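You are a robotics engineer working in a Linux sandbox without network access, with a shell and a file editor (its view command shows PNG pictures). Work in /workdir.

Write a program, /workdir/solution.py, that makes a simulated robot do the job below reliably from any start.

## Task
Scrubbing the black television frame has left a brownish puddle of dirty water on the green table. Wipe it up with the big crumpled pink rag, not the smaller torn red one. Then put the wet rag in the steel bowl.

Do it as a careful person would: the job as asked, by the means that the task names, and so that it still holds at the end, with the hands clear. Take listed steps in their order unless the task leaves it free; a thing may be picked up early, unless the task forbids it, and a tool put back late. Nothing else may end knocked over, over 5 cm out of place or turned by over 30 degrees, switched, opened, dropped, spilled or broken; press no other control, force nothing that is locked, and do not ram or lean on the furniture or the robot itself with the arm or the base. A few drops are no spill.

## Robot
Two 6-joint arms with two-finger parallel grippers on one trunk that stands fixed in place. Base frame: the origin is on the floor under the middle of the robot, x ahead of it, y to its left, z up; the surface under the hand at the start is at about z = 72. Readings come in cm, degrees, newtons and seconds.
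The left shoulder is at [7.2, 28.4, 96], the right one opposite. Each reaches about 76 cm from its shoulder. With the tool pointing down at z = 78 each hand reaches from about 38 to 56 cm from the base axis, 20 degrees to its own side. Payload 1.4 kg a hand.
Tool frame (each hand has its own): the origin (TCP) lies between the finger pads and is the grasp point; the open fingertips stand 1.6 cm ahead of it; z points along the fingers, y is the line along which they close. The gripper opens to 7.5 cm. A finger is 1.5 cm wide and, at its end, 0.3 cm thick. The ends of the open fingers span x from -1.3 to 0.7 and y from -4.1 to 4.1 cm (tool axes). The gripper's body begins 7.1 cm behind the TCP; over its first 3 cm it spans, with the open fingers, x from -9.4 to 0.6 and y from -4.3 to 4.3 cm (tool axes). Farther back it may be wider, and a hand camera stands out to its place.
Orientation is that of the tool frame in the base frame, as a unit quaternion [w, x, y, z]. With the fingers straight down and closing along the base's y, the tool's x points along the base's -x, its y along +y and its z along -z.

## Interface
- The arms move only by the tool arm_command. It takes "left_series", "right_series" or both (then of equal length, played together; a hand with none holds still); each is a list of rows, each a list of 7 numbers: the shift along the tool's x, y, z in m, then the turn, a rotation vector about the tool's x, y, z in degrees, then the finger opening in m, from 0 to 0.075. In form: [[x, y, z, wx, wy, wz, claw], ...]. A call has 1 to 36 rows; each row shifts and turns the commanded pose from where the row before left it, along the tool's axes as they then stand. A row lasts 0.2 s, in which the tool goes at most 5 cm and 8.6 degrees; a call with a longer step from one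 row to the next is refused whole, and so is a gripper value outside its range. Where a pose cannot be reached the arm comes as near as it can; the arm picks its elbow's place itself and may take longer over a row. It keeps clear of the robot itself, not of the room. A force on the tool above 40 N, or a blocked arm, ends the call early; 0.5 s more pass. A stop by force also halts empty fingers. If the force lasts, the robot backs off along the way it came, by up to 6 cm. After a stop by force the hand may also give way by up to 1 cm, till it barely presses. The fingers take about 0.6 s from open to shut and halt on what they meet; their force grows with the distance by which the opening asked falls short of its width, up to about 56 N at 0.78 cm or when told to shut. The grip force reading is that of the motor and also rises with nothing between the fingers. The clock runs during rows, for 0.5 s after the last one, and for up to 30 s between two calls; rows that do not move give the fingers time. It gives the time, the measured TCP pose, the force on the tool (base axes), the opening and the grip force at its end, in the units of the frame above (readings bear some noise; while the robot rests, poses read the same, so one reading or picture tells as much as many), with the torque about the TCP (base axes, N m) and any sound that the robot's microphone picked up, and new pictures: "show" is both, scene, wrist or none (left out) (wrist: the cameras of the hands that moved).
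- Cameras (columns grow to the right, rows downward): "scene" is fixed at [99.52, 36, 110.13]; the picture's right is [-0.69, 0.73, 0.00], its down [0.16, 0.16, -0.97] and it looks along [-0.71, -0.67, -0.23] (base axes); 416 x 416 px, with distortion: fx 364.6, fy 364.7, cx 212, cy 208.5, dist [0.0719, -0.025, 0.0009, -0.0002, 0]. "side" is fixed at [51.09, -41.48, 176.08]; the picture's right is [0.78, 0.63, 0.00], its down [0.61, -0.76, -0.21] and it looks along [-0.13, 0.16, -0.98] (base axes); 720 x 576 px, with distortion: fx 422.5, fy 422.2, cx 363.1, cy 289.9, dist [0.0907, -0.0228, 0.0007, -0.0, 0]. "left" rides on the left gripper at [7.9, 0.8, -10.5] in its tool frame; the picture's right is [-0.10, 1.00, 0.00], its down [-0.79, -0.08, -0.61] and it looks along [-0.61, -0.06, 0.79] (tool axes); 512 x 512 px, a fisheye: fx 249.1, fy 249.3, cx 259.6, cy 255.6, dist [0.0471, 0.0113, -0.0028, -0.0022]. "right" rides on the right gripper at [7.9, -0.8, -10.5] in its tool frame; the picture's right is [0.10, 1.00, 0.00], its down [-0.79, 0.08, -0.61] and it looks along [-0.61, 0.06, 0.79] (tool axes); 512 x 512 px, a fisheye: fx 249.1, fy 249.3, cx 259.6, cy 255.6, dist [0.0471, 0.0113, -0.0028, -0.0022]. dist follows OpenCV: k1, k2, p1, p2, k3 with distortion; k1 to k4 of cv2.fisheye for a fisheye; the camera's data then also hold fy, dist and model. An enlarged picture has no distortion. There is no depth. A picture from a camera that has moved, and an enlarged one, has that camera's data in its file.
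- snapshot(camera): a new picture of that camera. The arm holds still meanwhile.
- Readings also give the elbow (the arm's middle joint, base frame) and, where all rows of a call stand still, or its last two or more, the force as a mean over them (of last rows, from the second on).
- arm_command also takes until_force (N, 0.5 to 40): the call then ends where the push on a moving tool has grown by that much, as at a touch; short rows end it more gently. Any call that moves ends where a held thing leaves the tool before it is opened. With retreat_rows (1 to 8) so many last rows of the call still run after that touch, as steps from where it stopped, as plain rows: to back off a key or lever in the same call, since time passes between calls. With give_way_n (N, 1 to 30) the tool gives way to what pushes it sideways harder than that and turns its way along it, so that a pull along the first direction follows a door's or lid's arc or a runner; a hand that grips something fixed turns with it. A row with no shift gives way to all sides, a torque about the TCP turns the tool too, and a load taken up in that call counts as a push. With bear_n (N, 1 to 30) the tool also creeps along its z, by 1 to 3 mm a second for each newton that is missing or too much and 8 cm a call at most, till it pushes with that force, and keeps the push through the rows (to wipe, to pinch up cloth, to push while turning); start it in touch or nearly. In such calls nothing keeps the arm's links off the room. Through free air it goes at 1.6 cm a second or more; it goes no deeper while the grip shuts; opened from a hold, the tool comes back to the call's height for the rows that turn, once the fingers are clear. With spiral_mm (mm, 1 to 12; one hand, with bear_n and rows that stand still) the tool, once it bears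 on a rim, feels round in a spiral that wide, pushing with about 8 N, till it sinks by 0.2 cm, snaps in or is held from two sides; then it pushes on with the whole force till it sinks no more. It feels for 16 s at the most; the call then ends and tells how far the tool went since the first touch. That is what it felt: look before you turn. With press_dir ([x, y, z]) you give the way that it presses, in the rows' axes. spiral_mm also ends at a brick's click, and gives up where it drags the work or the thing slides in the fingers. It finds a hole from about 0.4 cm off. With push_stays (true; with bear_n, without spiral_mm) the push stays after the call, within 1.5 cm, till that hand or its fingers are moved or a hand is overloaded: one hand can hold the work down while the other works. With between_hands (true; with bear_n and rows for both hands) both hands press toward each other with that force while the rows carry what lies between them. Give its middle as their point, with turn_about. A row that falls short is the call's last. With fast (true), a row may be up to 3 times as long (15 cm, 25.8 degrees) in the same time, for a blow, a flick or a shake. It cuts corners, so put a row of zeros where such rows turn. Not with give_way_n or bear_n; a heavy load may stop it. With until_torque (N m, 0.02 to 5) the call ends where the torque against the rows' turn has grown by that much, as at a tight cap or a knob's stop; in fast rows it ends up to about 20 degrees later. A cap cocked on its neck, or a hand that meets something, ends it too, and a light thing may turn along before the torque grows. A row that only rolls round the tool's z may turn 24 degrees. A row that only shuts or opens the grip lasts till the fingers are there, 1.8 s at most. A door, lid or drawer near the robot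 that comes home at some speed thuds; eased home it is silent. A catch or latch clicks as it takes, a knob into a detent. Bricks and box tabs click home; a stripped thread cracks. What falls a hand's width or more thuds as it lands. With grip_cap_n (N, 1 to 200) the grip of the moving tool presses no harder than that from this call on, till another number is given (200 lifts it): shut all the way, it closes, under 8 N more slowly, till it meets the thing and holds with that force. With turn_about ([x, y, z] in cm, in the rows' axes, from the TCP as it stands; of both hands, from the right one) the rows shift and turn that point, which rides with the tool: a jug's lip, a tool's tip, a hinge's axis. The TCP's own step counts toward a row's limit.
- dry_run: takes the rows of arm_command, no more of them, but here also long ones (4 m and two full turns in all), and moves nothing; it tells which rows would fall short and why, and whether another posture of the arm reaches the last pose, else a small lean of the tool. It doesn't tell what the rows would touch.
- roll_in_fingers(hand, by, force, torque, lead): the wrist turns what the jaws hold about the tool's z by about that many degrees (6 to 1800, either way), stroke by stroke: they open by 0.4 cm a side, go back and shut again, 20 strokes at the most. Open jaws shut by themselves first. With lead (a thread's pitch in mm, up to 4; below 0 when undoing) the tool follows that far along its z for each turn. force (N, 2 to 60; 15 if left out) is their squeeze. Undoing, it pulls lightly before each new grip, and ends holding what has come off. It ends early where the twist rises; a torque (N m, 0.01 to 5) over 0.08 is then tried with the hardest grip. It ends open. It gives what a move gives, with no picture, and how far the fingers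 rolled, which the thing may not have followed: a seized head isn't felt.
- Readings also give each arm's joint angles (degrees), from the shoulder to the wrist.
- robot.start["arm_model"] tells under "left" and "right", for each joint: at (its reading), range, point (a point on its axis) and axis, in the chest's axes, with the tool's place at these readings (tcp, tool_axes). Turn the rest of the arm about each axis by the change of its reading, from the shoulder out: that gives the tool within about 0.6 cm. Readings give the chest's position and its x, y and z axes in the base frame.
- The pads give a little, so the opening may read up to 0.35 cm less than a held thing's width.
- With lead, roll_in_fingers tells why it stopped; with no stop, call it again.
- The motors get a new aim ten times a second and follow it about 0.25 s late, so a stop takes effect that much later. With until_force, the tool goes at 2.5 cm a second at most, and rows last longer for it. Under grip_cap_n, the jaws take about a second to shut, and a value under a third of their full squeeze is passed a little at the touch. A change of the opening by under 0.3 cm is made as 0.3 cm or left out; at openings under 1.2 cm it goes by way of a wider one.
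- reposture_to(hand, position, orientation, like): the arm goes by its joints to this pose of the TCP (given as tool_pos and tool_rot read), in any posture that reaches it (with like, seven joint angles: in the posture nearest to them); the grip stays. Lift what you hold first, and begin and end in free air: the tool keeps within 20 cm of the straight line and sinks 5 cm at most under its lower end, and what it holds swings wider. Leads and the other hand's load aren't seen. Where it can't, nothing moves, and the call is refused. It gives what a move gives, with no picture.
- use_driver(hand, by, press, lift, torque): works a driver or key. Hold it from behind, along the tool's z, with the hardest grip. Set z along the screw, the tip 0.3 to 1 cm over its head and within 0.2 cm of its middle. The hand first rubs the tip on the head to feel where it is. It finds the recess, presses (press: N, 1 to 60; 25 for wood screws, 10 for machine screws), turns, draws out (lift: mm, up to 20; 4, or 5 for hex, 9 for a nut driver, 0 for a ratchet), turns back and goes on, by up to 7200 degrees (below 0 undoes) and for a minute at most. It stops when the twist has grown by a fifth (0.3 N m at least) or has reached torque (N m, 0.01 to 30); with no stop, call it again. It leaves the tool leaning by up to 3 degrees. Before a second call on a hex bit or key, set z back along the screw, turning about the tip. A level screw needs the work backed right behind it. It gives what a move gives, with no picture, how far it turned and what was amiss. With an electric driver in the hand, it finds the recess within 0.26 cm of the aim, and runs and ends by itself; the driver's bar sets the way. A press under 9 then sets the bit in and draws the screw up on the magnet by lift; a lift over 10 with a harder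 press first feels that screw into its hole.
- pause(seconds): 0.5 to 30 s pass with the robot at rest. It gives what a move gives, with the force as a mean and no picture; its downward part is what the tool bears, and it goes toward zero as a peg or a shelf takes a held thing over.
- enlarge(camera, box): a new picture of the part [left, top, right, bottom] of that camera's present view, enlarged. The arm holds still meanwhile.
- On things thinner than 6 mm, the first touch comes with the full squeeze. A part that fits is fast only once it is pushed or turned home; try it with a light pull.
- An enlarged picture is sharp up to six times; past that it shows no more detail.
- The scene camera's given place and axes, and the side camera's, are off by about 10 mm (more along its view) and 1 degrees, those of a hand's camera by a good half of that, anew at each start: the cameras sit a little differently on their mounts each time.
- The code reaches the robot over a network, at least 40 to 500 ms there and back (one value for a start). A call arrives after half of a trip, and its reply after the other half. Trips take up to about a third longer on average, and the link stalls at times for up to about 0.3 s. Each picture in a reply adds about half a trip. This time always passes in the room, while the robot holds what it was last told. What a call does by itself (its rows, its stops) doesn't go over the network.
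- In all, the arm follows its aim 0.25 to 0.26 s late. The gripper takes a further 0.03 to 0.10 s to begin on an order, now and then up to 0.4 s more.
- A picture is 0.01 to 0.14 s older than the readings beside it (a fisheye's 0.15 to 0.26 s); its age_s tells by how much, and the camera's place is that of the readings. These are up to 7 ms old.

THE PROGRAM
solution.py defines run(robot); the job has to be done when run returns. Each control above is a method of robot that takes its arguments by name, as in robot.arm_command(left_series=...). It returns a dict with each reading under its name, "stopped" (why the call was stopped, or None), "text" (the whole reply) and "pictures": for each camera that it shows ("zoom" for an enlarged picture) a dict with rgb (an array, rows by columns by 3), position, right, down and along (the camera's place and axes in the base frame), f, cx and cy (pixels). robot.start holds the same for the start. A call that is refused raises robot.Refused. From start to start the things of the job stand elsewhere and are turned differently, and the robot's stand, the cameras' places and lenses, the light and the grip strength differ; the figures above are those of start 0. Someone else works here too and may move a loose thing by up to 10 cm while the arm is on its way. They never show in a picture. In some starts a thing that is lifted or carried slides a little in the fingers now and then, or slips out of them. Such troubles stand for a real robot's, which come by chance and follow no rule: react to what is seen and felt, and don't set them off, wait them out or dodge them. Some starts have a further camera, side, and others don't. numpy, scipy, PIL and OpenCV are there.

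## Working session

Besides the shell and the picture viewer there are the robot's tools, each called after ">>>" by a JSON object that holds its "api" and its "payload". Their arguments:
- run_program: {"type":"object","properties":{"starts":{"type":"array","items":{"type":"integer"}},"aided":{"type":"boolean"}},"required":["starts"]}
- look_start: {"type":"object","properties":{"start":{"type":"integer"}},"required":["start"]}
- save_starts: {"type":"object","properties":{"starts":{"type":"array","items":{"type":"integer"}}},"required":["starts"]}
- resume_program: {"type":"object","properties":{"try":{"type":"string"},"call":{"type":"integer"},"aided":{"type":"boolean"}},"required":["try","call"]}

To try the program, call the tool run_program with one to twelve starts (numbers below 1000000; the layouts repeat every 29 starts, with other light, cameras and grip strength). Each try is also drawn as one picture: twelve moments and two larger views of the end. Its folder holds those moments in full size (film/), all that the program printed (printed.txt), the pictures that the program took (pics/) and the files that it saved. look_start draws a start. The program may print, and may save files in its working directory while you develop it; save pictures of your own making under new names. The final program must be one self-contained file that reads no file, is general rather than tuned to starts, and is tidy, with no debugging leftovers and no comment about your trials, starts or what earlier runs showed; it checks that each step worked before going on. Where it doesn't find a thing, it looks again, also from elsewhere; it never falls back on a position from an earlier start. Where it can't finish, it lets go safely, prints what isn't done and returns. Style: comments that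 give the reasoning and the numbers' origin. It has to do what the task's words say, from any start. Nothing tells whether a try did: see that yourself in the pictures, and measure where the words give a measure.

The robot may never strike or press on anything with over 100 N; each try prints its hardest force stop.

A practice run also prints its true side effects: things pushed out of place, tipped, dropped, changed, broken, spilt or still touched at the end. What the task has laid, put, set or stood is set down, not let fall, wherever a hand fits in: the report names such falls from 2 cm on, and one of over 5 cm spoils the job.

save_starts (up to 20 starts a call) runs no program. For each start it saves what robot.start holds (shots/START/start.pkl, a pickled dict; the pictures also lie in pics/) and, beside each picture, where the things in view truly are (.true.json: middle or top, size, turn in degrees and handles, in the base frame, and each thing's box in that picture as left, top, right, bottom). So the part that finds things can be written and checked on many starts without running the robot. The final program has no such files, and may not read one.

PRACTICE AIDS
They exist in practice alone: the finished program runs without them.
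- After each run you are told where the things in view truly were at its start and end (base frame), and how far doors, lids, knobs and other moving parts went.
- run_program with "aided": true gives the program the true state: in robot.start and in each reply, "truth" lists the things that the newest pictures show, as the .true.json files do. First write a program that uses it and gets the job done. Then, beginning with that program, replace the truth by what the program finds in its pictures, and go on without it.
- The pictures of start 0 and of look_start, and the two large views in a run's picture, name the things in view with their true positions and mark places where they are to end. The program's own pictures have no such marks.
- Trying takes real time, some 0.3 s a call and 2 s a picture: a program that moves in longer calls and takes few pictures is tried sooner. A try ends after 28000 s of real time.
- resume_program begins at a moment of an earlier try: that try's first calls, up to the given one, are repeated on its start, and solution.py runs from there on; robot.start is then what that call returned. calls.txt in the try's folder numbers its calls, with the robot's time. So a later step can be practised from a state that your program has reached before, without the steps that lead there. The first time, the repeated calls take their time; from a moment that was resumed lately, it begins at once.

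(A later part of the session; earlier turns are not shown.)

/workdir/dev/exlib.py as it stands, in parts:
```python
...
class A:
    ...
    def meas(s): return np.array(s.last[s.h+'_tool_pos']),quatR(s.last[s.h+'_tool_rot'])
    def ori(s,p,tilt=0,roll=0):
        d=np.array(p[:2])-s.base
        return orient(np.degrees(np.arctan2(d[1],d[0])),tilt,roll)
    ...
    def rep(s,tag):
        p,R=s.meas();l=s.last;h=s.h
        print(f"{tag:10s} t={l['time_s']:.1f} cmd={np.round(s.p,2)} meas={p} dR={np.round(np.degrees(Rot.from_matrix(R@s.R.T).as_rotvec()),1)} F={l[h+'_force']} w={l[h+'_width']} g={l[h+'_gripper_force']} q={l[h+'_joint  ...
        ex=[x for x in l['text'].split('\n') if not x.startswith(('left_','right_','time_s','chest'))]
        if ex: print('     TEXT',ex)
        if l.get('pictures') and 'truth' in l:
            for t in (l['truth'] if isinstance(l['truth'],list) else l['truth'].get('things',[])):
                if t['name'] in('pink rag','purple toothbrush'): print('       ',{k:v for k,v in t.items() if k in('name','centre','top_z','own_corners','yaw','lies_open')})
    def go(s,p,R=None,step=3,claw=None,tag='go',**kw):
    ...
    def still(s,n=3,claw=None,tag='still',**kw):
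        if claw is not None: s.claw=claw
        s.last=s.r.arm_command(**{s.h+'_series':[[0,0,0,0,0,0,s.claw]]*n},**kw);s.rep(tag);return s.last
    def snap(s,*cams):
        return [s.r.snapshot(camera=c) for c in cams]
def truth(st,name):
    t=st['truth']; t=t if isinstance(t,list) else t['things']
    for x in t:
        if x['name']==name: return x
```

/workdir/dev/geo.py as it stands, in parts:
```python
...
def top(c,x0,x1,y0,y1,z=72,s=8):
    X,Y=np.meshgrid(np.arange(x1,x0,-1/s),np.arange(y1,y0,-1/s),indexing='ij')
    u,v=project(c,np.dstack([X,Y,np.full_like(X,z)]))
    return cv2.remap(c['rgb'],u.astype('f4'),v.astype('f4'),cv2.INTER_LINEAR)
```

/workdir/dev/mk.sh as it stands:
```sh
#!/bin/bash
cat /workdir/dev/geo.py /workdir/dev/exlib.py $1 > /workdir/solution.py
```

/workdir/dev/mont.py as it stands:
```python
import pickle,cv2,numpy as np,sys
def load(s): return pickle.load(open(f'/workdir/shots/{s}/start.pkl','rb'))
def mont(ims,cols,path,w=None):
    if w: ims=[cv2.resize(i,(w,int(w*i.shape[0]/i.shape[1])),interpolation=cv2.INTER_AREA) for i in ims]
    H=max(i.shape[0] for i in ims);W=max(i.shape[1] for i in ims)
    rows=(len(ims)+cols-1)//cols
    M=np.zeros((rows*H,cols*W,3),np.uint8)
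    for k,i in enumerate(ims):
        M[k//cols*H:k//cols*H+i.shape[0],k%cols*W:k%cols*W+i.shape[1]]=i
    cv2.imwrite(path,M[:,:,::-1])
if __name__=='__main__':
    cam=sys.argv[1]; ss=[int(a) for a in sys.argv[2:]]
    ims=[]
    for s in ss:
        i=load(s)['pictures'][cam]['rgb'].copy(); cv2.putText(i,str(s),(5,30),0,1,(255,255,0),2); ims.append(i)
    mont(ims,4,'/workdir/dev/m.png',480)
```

View /workdir/runs/003_start1/film.png

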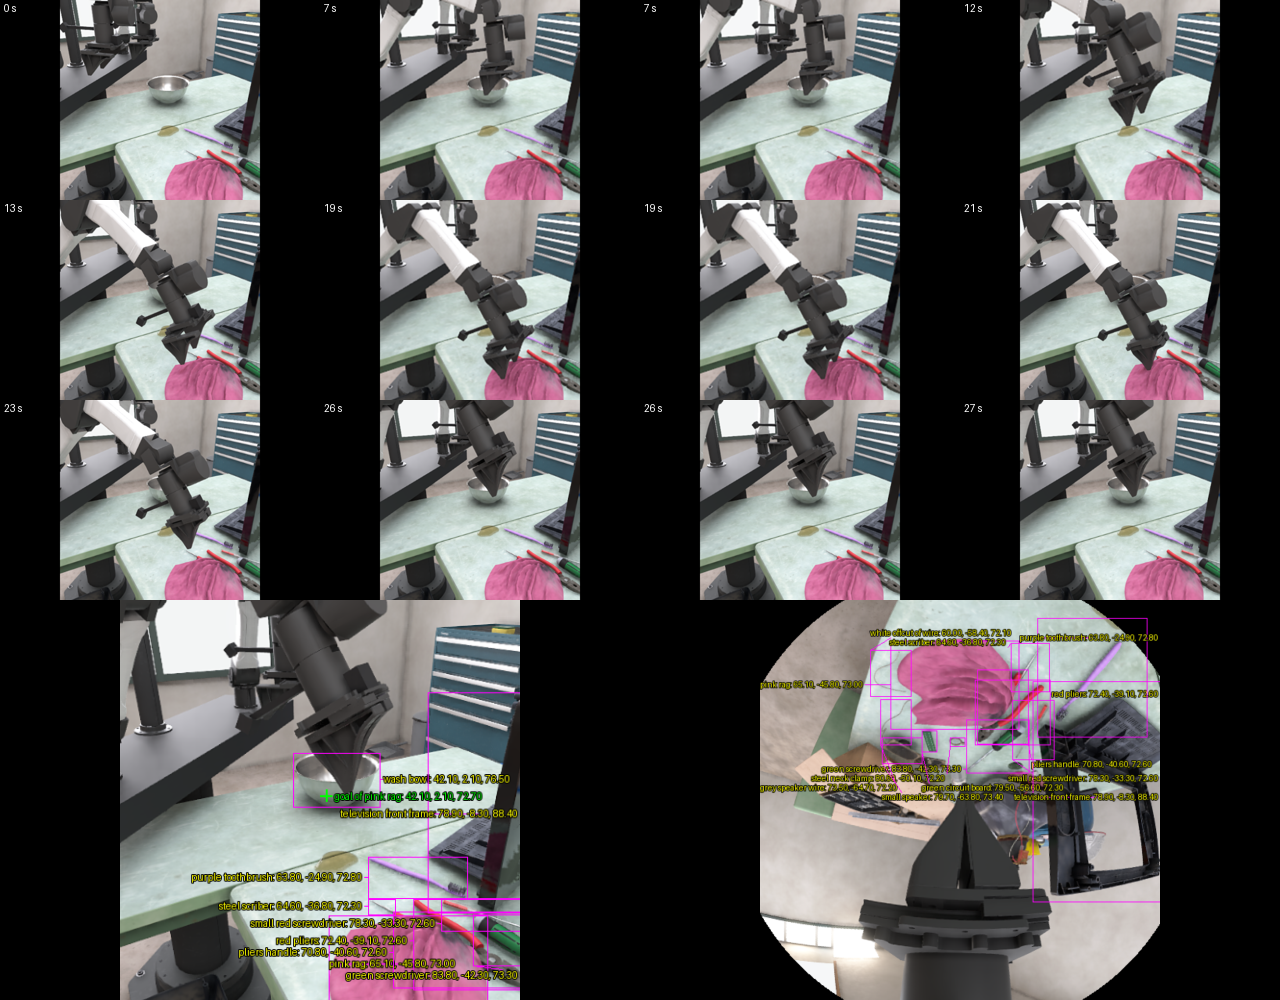

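```bash
cd /workdir; cat > dev/pm.py <<'E'
import sys,glob,cv2,os
sys.path.insert(0,'/workdir/dev')
from mont import mont
d=glob.glob(f'/workdir/runs/{sys.argv[1]}*')[0]; pat=sys.argv[2] if len(sys.argv)>2 else ''
cols=int(sys.argv[3]) if len(sys.argv)>3 else 4; w=int(sys.argv[4]) if len(sys.argv)>4 else 400
import re
ims=[]
for f in sorted(glob.glob(d+'/pics/*.png')):
    b=os.path.basename(f)
    if b.startswith('000') or not re.search(pat,b): continue
    i=cv2.imread(f)[:,:,::-1].copy(); cv2.putText(i,b[:-4],(5,25),0,.8,(255,255,0),2); ims.append(i)
mont(ims,cols,'/workdir/dev/m.png',w)
E
python3 dev/pm.py 003 'right|016_sc' 4 480
```

```text
(no output)
```

View /workdir/dev/m.png

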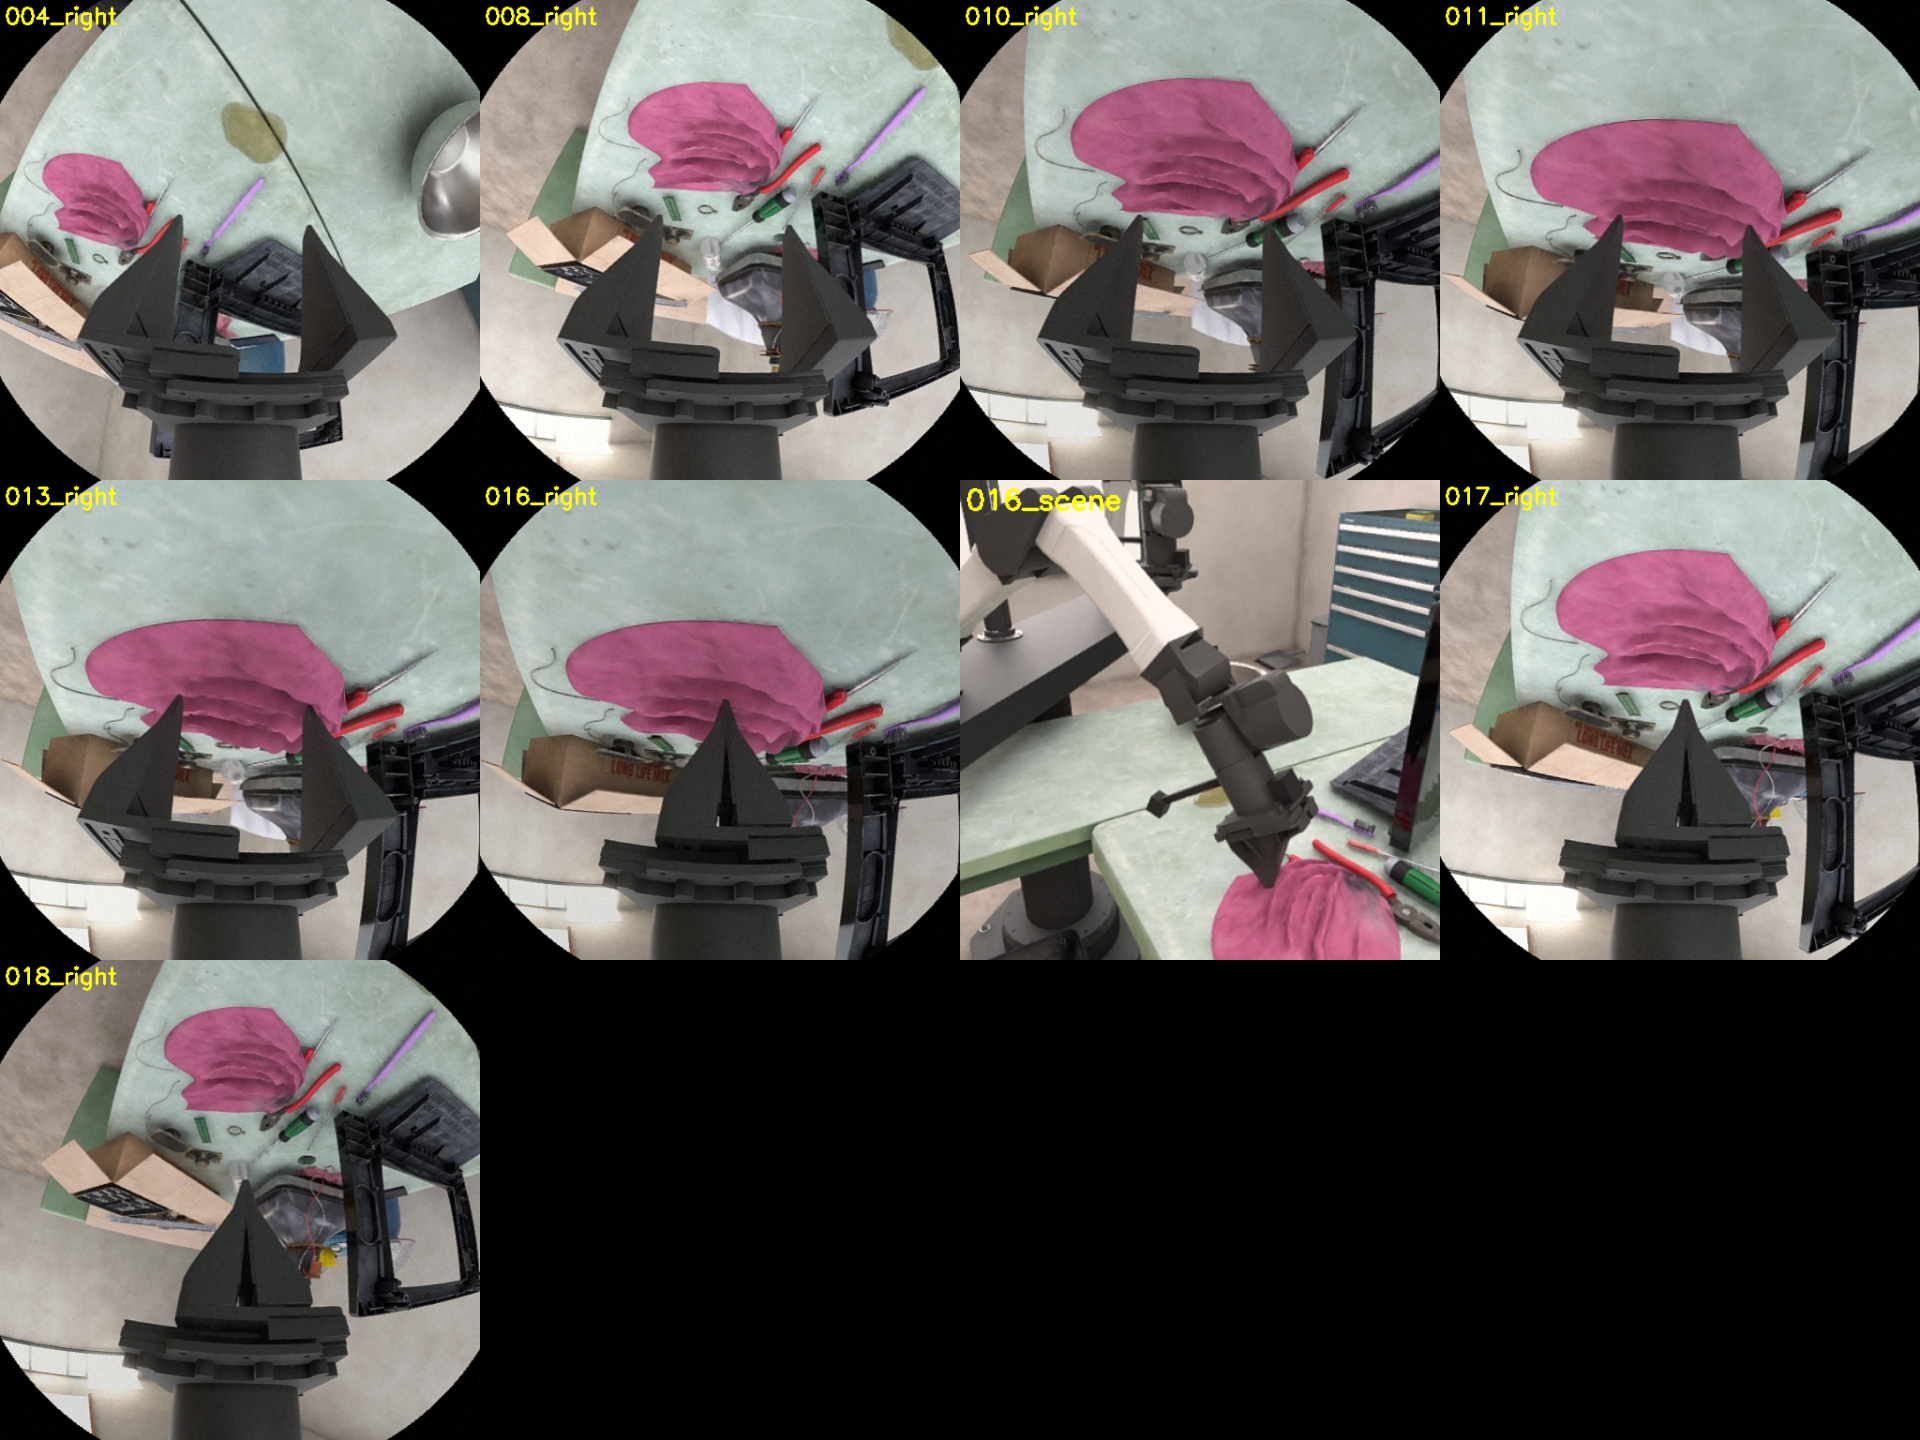

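```bash
cd /workdir; python3 - <<'E'
s=open('dev/exlib.py').read()
s=s.replace("""if not x.startswith(('left_','right_','time_s','chest'))]""","""if not x.startswith(('left_','right_','time_s','chest','right joints','left joints'))]""")
s=s.replace(""" q={l[h+'_joint angles']} stop={l['stopped']}")""",""" stop={(l['stopped'] or '')[:20]}")""")
s=s.replace("if t['name'] in('pink rag','purple toothbrush'): print('       ',{k:v for k,v in t.items() if k in('name','centre','top_z','own_corners','yaw','lies_open')})","if t['name'] in('pink rag','purple toothbrush'): print('       ',*[v for k,v in t.items() if k in('name','centre','top_z','own_corners','yaw','lies_open')])")
s=s.replace("    def snap(","    def down(s): return [float(x) for x in s.R.T@[0,0,-1]]\n    def snap(")
open('dev/exlib.py','w').write(s)
E
cat > dev/e2.py <<'E'
def run(robot):
    a=A(robot,'right')
    rag=np.array(truth(robot.start,'pink rag')['centre'])
    u=(rag[:2]-a.base);u/=np.linalg.norm(u)
    p=np.r_[rag[:2]-9*u,90];a.go(p,a.ori(p,30))
    p=np.r_[rag[:2]-5*u,76];a.go(p,a.ori(p,35),step=2)
    a.still(5,bear_n=5,press_dir=a.down(),show='wrist')
    a.still(5,bear_n=5,press_dir=a.down())
    a.still(6,claw=0,bear_n=5,press_dir=a.down(),show='both')
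    a.still(2)
    a.p,_=a.meas()
    a.go(a.p+[0,0,8],step=1.5,show='both')
    a.go(a.p+[-5*u[0],-5*u[1],14],step=1.5,show='both')
    p=np.array([42,-36,97]);a.go(p,a.ori(p,5),step=2,show='both')
    a.snap('side','left')
E
dev/mk.sh dev/e2.py
```

```text
(no output)
```

>>> {"api": "run_program", "payload": {"starts": [1], "aided": true}}

```text
start 1: the program ran to its end; ended at 27 s after 11 calls; force stops 0; side effects: pink rag is still touched; picture: runs/004_start1/film.png
truly, at the start (base frame, cm): pink rag middle [65.1, -45.8, 73.0], its own corners [[65.9, -37.0, 72.6], [55.7, -49.4, 72.1], [73.3, -58.6, 72.1], [75.1, -45.2, 72.1]], 77% lying open; wash bowl middle [42.1, 2.1, 76.5], turned -42.0 degrees
truly, at the end (base frame, cm): pink rag middle [39.3, -35.3, 84.7], its own corners [[38.7, -35.3, 85.0], [33.9, -32.7, 90.1], [37.1, -42.3, 72.8], [44.5, -32.2, 75.3]], 16% lying open; wash bowl middle [42.1, 2.1, 76.5], turned -42.0 degrees; steel scriber middle [64.6, -36.8, 72.3], turned -24.0 degrees; purple toothbrush middle [63.8, -24.9, 72.8], turned -21.0 degrees; white offcut of wire middle [60.0, -58.4, 72.1]; pliers handle middle [70.8, -40.6, 72.6], turned to 0.1 degrees (shut 0.0, open 32.0); red pliers middle [72.4, -39.1, 72.6], turned -32.0 degrees; small red screwdriver middle [78.3, -33.3, 72.6], turned -13.0 degrees; green screwdriver middle [83.8, -42.3, 73.3], turned -37.0 degrees
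truly, parts that move: pliers handle turns from 0 (shut) to 32 (open) degrees: 0.1 at the start, 0.1 to 0.1 on the way, 0.1 at the end; front box flap turns from -90 (shut) to 112 (open) degrees: 112.2 at the start, 112.2 to 112.2 on the way, 112.2 at the end; television channel up key slides from 0 (shut) to 2 (open) mm: -0 at the start, -0 to -0 on the way, -0 at the end; television channel down key slides from 0 (shut) to 2 (open) mm: -0 at the start, -0 to -0 on the way, -0 at the end
go         t=3.1 cmd=[ 56.41 -43.48  90.  ] meas=[ 55.83 -43.22  90.62] dR=[-0.2 -0.   0.5] F=[-10.4, 3.0, -1.5] w=7.51 g=0.0 stop=
go         t=5.5 cmd=[ 60.27 -44.51  76.  ] meas=[ 60.24 -44.46  76.65] dR=[-0.2 -0.2  0.1] F=[-3.7, 1.3, 2.6] w=7.51 g=0.0 stop=
still      t=7.3 cmd=[ 60.27 -44.51  76.  ] meas=[ 60.37 -44.49  75.22] dR=[-0.2 -0.3  0.1] F=[-0.6, 0.1, 1.0] w=7.51 g=0.0 stop=
        pink rag [65.0, -45.8, 72.9] 75.5 [[65.9, -36.9, 72.7], [55.8, -49.4, 72.1], [73.3, -58.5, 72.1], [75.2, -45.1, 72.1]] 0.78
        purple toothbrush [63.8, -24.9, 72.8] -21.0
still      t=9.2 cmd=[ 60.27 -44.51  76.  ] meas=[ 60.63 -44.57  74.25] dR=[-0.4 -1.   0.1] F=[-7.6, 1.6, 4.5] w=7.51 g=0.1 stop=
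still      t=16.0 cmd=[ 60.27 -44.51  76.  ] meas=[ 62.77 -45.1   74.1 ] dR=[-1.5 -5.9  0.1] F=[-6.1, 1.4, 8.8] w=0.54 g=7.9 stop=
        pink rag [65.8, -46.4, 73.0] 75.3 [[65.3, -39.0, 73.2], [57.5, -46.9, 72.1], [73.4, -58.8, 72.1], [75.1, -45.4, 72.1]] 0.63
        purple toothbrush [63.8, -24.9, 72.8] -21.0
still      t=17.4 cmd=[ 60.27 -44.51  76.  ] meas=[ 62.77 -45.1   74.1 ] dR=[-1.5 -5.9  0.1] F=[-4.9, 2.5, 7.7] w=0.54 g=8.2 stop=
go         t=19.4 cmd=[ 62.77 -45.1   82.1 ] meas=[ 60.18 -44.41  77.22] dR=[0.2 0.5 0.1] F=[3.0, -1.7, -1.8] w=0.54 g=7.8 stop=
        pink rag [63.5, -45.7, 73.8] 77.9 [[63.2, -38.6, 73.2], [54.8, -46.9, 73.1], [71.8, -58.0, 72.1], [73.2, -44.5, 72.2]] 0.65
        purple toothbrush [63.8, -24.9, 72.8] -21.0
go         t=22.5 cmd=[ 57.94 -43.81  96.1 ] meas=[ 55.34 -43.07  91.45] dR=[0.2 0.5 0.1] F=[3.1, -0.4, -1.1] w=0.54 g=7.6 stop=
        pink rag [57.7, -43.5, 83.4] 92.2 [[57.2, -44.1, 83.7], [51.2, -40.1, 85.8], [59.4, -51.5, 72.3], [65.4, -40.6, 75.9]] 0.21
        purple toothbrush [63.8, -24.9, 72.8] -21.0
go         t=25.5 cmd=[ 42. -36.  97.] meas=[ 39.61 -35.7   92.84] dR=[-0.5  0.1 -0.1] F=[7.9, -2.6, 0.6] w=0.54 g=8.0 stop=
        pink rag [39.5, -35.2, 84.8] 95.4 [[38.8, -34.9, 85.0], [33.9, -32.7, 90.1], [37.7, -41.9, 72.6], [44.8, -31.8, 75.5]] 0.16
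        purple toothbrush [63.8, -24.9, 72.8] -21.0
```

```bash
cd /workdir; python3 dev/pm.py 004 '' 4 480
```

```text
(no output)
```

View /workdir/dev/m.png

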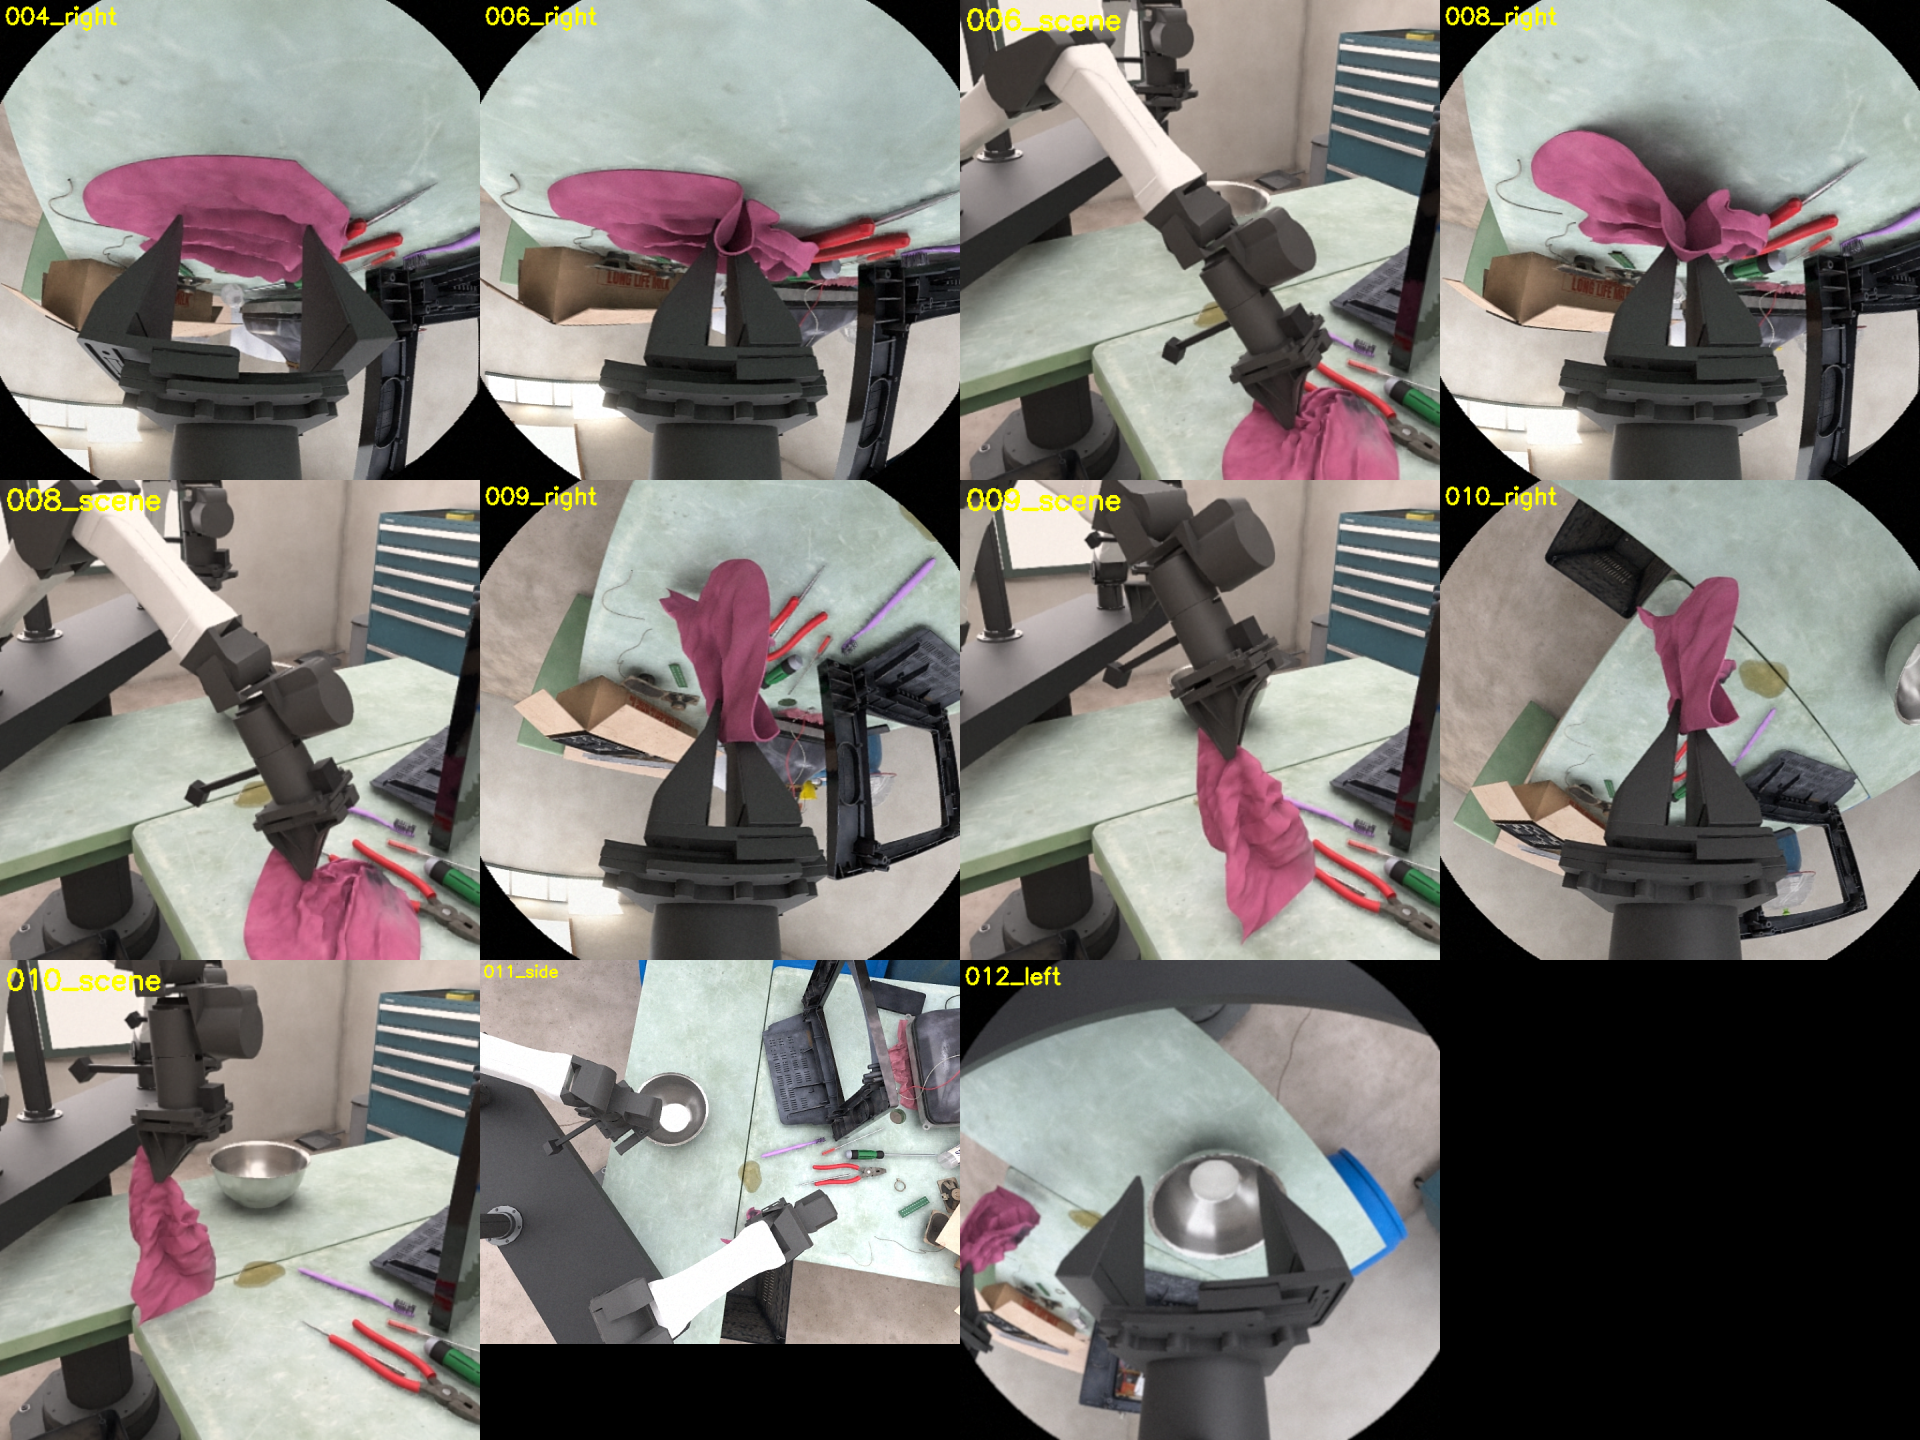

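```bash
cd /workdir; ls -la --time-style=full-iso runs/004_start1 runs/004_start1/pics runs/003_start1 | cut -c30-; cat runs/004_start1/calls.txt; ls runs/004_start1/film; ps aux | head -20
```

```text
096 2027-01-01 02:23:29.803024919 +0000 .
096 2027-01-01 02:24:22.639026553 +0000 ..
330 1970-01-01 00:00:00.000000000 +0000 calls.txt
096 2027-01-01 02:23:29.795024919 +0000 film
666 1970-01-01 00:00:00.000000000 +0000 film.png
096 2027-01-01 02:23:25.227932332 +0000 pics
113 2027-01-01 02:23:24.223024746 +0000 printed.txt
808 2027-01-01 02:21:59.136530212 +0000 solution.py



096 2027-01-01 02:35:04.599046401 +0000 .
096 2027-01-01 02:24:22.639026553 +0000 ..
223 1970-01-01 00:00:00.000000000 +0000 calls.txt
096 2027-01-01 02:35:04.587046401 +0000 film
606 1970-01-01 00:00:00.000000000 +0000 film.png
096 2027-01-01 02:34:16.065039801 +0000 pics
087 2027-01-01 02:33:46.131043975 +0000 printed.txt
644 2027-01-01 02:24:22.647703617 +0000 solution.py



96 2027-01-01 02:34:16.065039801 +0000 .
96 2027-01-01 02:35:04.599046401 +0000 ..
72 1970-01-01 00:00:00.000000000 +0000 000_left.json
87 1970-01-01 00:00:00.000000000 +0000 000_left.png
74 1970-01-01 00:00:00.000000000 +0000 000_right.json
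62 1970-01-01 00:00:00.000000000 +0000 000_right.png
72 1970-01-01 00:00:00.000000000 +0000 000_scene.json
77 1970-01-01 00:00:00.000000000 +0000 000_scene.png
71 1970-01-01 00:00:00.000000000 +0000 000_side.json
02 1970-01-01 00:00:00.000000000 +0000 000_side.png
71 1970-01-01 00:00:00.000000000 +0000 004_right.json
74 1970-01-01 00:00:00.000000000 +0000 004_right.png
71 1970-01-01 00:00:00.000000000 +0000 006_right.json
29 1970-01-01 00:00:00.000000000 +0000 006_right.png
72 1970-01-01 00:00:00.000000000 +0000 006_scene.json
58 1970-01-01 00:00:00.000000000 +0000 006_scene.png
74 1970-01-01 00:00:00.000000000 +0000 008_right.json
90 1970-01-01 00:00:00.000000000 +0000 008_right.png
72 1970-01-01 00:00:00.000000000 +0000 008_scene.json
12 1970-01-01 00:00:00.000000000 +0000 008_scene.png
74 1970-01-01 00:00:00.000000000 +0000 009_right.json
84 1970-01-01 00:00:00.000000000 +0000 009_right.png
72 1970-01-01 00:00:00.000000000 +0000 009_scene.json
23 1970-01-01 00:00:00.000000000 +0000 009_scene.png
75 1970-01-01 00:00:00.000000000 +0000 010_right.json
67 1970-01-01 00:00:00.000000000 +0000 010_right.png
72 1970-01-01 00:00:00.000000000 +0000 010_scene.json
43 1970-01-01 00:00:00.000000000 +0000 010_scene.png
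71 1970-01-01 00:00:00.000000000 +0000 011_side.json
55 1970-01-01 00:00:00.000000000 +0000 011_side.png
74 1970-01-01 00:00:00.000000000 +0000 012_left.json
21 1970-01-01 00:00:00.000000000 +0000 012_left.png
1 3.1 s arm_command
2 5.5 s arm_command
3 7.3 s arm_command
4 9.2 s arm_command
5 16.0 s arm_command
6 17.4 s arm_command
7 19.4 s arm_command
8 22.5 s arm_command
9 25.5 s arm_command
10 26.0 s snapshot
11 26.5 s snapshot
00_0s.png
01_6s.png
02_6s.png
03_16s.png
04_16s.png
05_19s.png
06_19s.png
07_22s.png
08_22s.png
09_26s.png
10_26s.png
11_27s.png
USER       PID %CPU %MEM    VSZ   RSS TTY      STAT START   TIME COMMAND
root         1  0.2  0.3  64720 12844 ?        S<Ll 01:43   0:06 /process_api --firecracker-init --addr 0.0.0.0:2024 --max-ws-buffer-size 32768 --block-local-connections --log-vsock-port 5002 --control-vsock-port 5001 --listen-vsock-port 2024 --tcp-readiness-only --auth-required
root         2  0.0  0.0      0     0 ?        S    01:43   0:00 [kthreadd]
root         3  0.0  0.0      0     0 ?        S    01:43   0:00 [pool_workqueue_release]
root         4  0.0  0.0      0     0 ?        I<   01:43   0:00 [kworker/R-rcu_gp]
root         5  0.0  0.0      0     0 ?        I<   01:43   0:00 [kworker/R-sync_wq]
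root         6  0.0  0.0      0     0 ?        I<   01:43   0:00 [kworker/R-kvfree_rcu_reclaim]
root         7  0.0  0.0      0     0 ?        I<   01:43   0:00 [kworker/R-slub_flushwq]
root         8  0.0  0.0      0     0 ?        I<   01:43   0:00 [kworker/R-netns]
root        10  0.0  0.0      0     0 ?        I<   01:43   0:00 [kworker/0:0H-kblockd]
root        12  0.0  0.0      0     0 ?        I    01:43   0:00 [kworker/u8:0-events_unbound]
root        13  0.0  0.0      0     0 ?        I<   01:43   0:00 [kworker/R-mm_percpu_wq]
root        14  0.0  0.0      0     0 ?        S    01:43   0:00 [ksoftirqd/0]
root        15  0.0  0.0      0     0 ?        I    01:43   0:00 [rcu_preempt]
root        16  0.0  0.0      0     0 ?        S    01:43   0:00 [rcu_exp_par_gp_kthread_worker/0]
root        17  0.0  0.0      0     0 ?        S    01:43   0:00 [rcu_exp_gp_kthread_worker]
root        18  0.0  0.0      0     0 ?        S    01:43   0:00 [migration/0]
root        19  0.0  0.0      0     0 ?        I<   01:43   0:00 [kworker/R-vmap_drain]
root        20  0.0  0.0      0     0 ?        I<   01:43   0:00 [kworker/R-vmap_drain_helpers]
root        21  0.0  0.0      0     0 ?        S    01:43   0:00 [cpuhp/0]
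```

```bash
cd /workdir; cat > dev/e3.py <<'E'
import time
def run(robot):
    a=A(robot,'right'); a.R=a.ori([42,-36],5); a.claw=0
    pud=np.array([49.4,-24.9]); d=np.array([.66,.75])
    a.go([[*(pud-9*d),83],[*(pud-6*d),76]],a.ori(pud,5),step=2.5,show='both')
    a.go([[*(pud-6*d),75],[*(pud+0*d),75],[*(pud-7*d),75]],step=1,bear_n=4,press_dir=a.down(),show='both')
    a.p,_=a.meas()
    a.go([[*(pud-10*d),86]],step=2.5,show='both')
    a.snap('left')
E
dev/mk.sh dev/e3.py
```

```text
(no output)
```

>>> {"api": "resume_program", "payload": {"try": "004_start1", "call": 9, "aided": true}}

```text
start 1: the program ran to its end; ended at 35 s after 4 calls; force stops 0; side effects: pink rag is still touched; picture: runs/005_start1/film.png
truly, at the start (base frame, cm): pink rag middle [65.1, -45.8, 73.0], its own corners [[65.9, -37.0, 72.6], [55.7, -49.4, 72.1], [73.3, -58.6, 72.1], [75.1, -45.2, 72.1]], 77% lying open; wash bowl middle [42.1, 2.1, 76.5], turned -42.0 degrees
truly, at the end (base frame, cm): pink rag middle [40.3, -36.0, 76.6], its own corners [[40.6, -35.1, 75.8], [33.7, -34.0, 79.4], [44.2, -45.2, 72.2], [43.2, -33.1, 72.4]], 25% lying open; wash bowl middle [42.1, 2.1, 76.5], turned -42.0 degrees; purple toothbrush middle [63.8, -24.9, 72.8], turned -21.0 degrees; steel scriber middle [64.6, -36.8, 72.3], turned -24.0 degrees; pliers handle middle [70.8, -40.6, 72.6], turned to 0.1 degrees (shut 0.0, open 32.0); white offcut of wire middle [60.0, -58.4, 72.1]; red pliers middle [72.4, -39.1, 72.6], turned -32.0 degrees; small red screwdriver middle [78.3, -33.3, 72.6], turned -13.0 degrees; green screwdriver middle [83.8, -42.3, 73.3], turned -37.0 degrees
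truly, parts that move: pliers handle turns from 0 (shut) to 32 (open) degrees: 0.1 at the start, 0.1 to 0.1 on the way, 0.1 at the end; front box flap turns from -90 (shut) to 112 (open) degrees: 112.2 at the start, 112.2 to 112.2 on the way, 112.2 at the end
go         t=28.4 cmd=[ 45.44 -29.4   76.  ] meas=[ 45.27 -29.37  76.42] dR=[ 0.   0.2 -0. ] F=[-5.2, -0.8, 2.5] w=0.54 g=8.0 stop=
        pink rag [43.0, -33.3, 74.7] 79.3 [[43.6, -33.5, 73.2], [38.2, -28.4, 75.4], [41.2, -43.4, 72.3], [44.6, -31.2, 72.2]] 0.28
        purple toothbrush [63.8, -24.9, 72.8] -21.0
go         t=32.2 cmd=[ 44.78 -30.15  75.  ] meas=[ 48.11 -28.    73.74] dR=[ 3.3 -6.3  0.3] F=[2.7, 3.1, 8.9] w=0.54 g=6.1 stop=
        pink rag [45.8, -31.4, 73.4] 76.4 [[46.5, -31.8, 73.5], [41.6, -25.6, 73.1], [42.6, -41.8, 72.7], [47.8, -31.0, 72.0]] 0.3
        purple toothbrush [63.8, -24.9, 72.8] -21.0
go         t=34.4 cmd=[ 42.8 -32.4  86. ] meas=[ 39.67 -34.11  83.25] dR=[ 0.5 -0.  -0.1] F=[5.4, 0.0, -0.3] w=0.54 g=7.6 stop=
        pink rag [40.3, -36.0, 76.6] 85.1 [[40.6, -35.2, 75.9], [33.8, -34.0, 79.4], [44.2, -45.2, 72.2], [43.2, -33.1, 72.4]] 0.25
        purple toothbrush [63.8, -24.9, 72.8] -21.0
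```

```bash
cd /workdir; ls -la --time-style=full-iso runs/005_start1 | cut -c30-; python3 dev/pm.py 005 '' 4 480
```

```text
096 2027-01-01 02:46:41.511067949 +0000 .
096 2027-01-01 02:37:51.739051569 +0000 ..
270 1970-01-01 00:00:00.000000000 +0000 calls.txt
096 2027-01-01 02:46:41.499067949 +0000 film
628 1970-01-01 00:00:00.000000000 +0000 film.png
096 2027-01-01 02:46:20.200015505 +0000 pics
941 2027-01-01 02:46:12.231067044 +0000 printed.txt
425 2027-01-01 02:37:51.747198521 +0000 solution.py
```

View /workdir/dev/m.png

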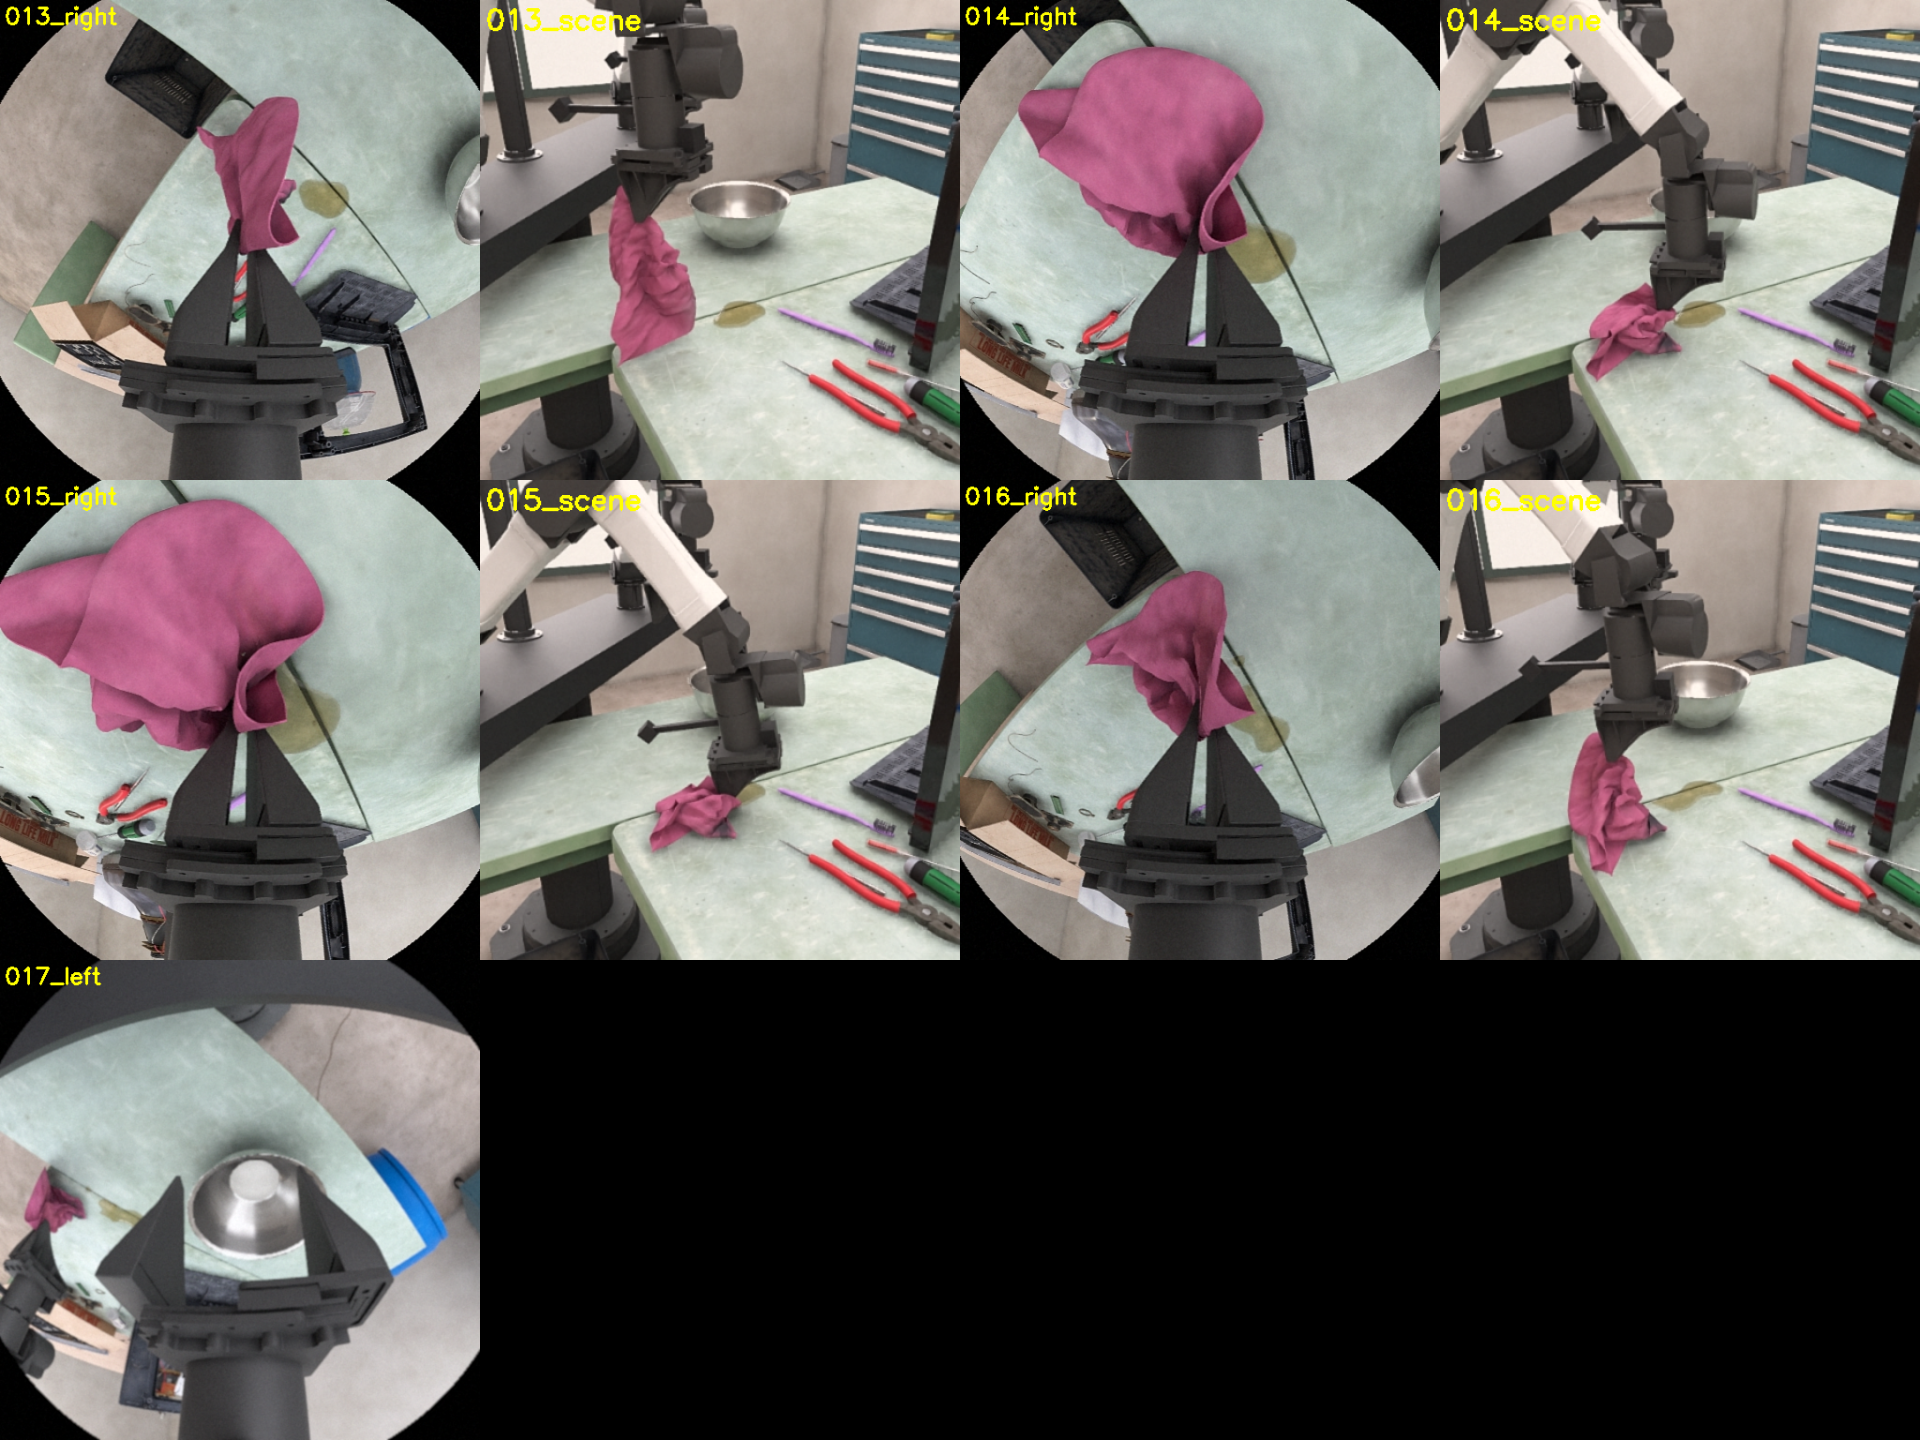

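```bash
cd /workdir; cat > dev/ld.py <<'E'
import json,cv2,numpy as np,glob,sys
sys.path.insert(0,'/workdir/dev')
from geo import *
from mont import *
def pic(run,name):
    f=glob.glob(f'/workdir/runs/{run}*/pics/{name}*.png')[0]
    c=json.load(open(f[:-3]+'json'))
    c={k:(np.array(v) if isinstance(v,list) else v) for k,v in c.items()}
    c['rgb']=cv2.imread(f)[:,:,::-1].copy(); return c
def grid(im,x0,x1,y0,y1,s,step=5):
    im=im.copy()
    for x in np.arange(np.ceil(x0/step)*step,x1,step):
        for y in np.arange(np.ceil(y0/step)*step,y1,step):
            cv2.drawMarker(im,(int((y1-y)*s),int((x1-x)*s)),(0,0,255),0,5)
        cv2.putText(im,str(int(x)),(0,int((x1-x)*s)+4),0,.4,(0,0,255))
    for y in np.arange(np.ceil(y0/step)*step,y1,step): cv2.putText(im,str(int(y)),(int((y1-y)*s)-10,10),0,.4,(0,0,255))
    return im
E
python3 - <<'E'
import sys; sys.path.insert(0,'dev')
from ld import *
b=(35,70,-45,-10)
L=[('003','000_side'),('003','000_scene'),('003','000_right'),('003','004_right'),('005','013_right'),('005','014_right'),('005','016_right'),('005','016_scene')]
mont([grid(top(pic(*x),*b,72,13),*b,13) for x in L],4,'dev/m.png')
E
```

```text
(no output)
```

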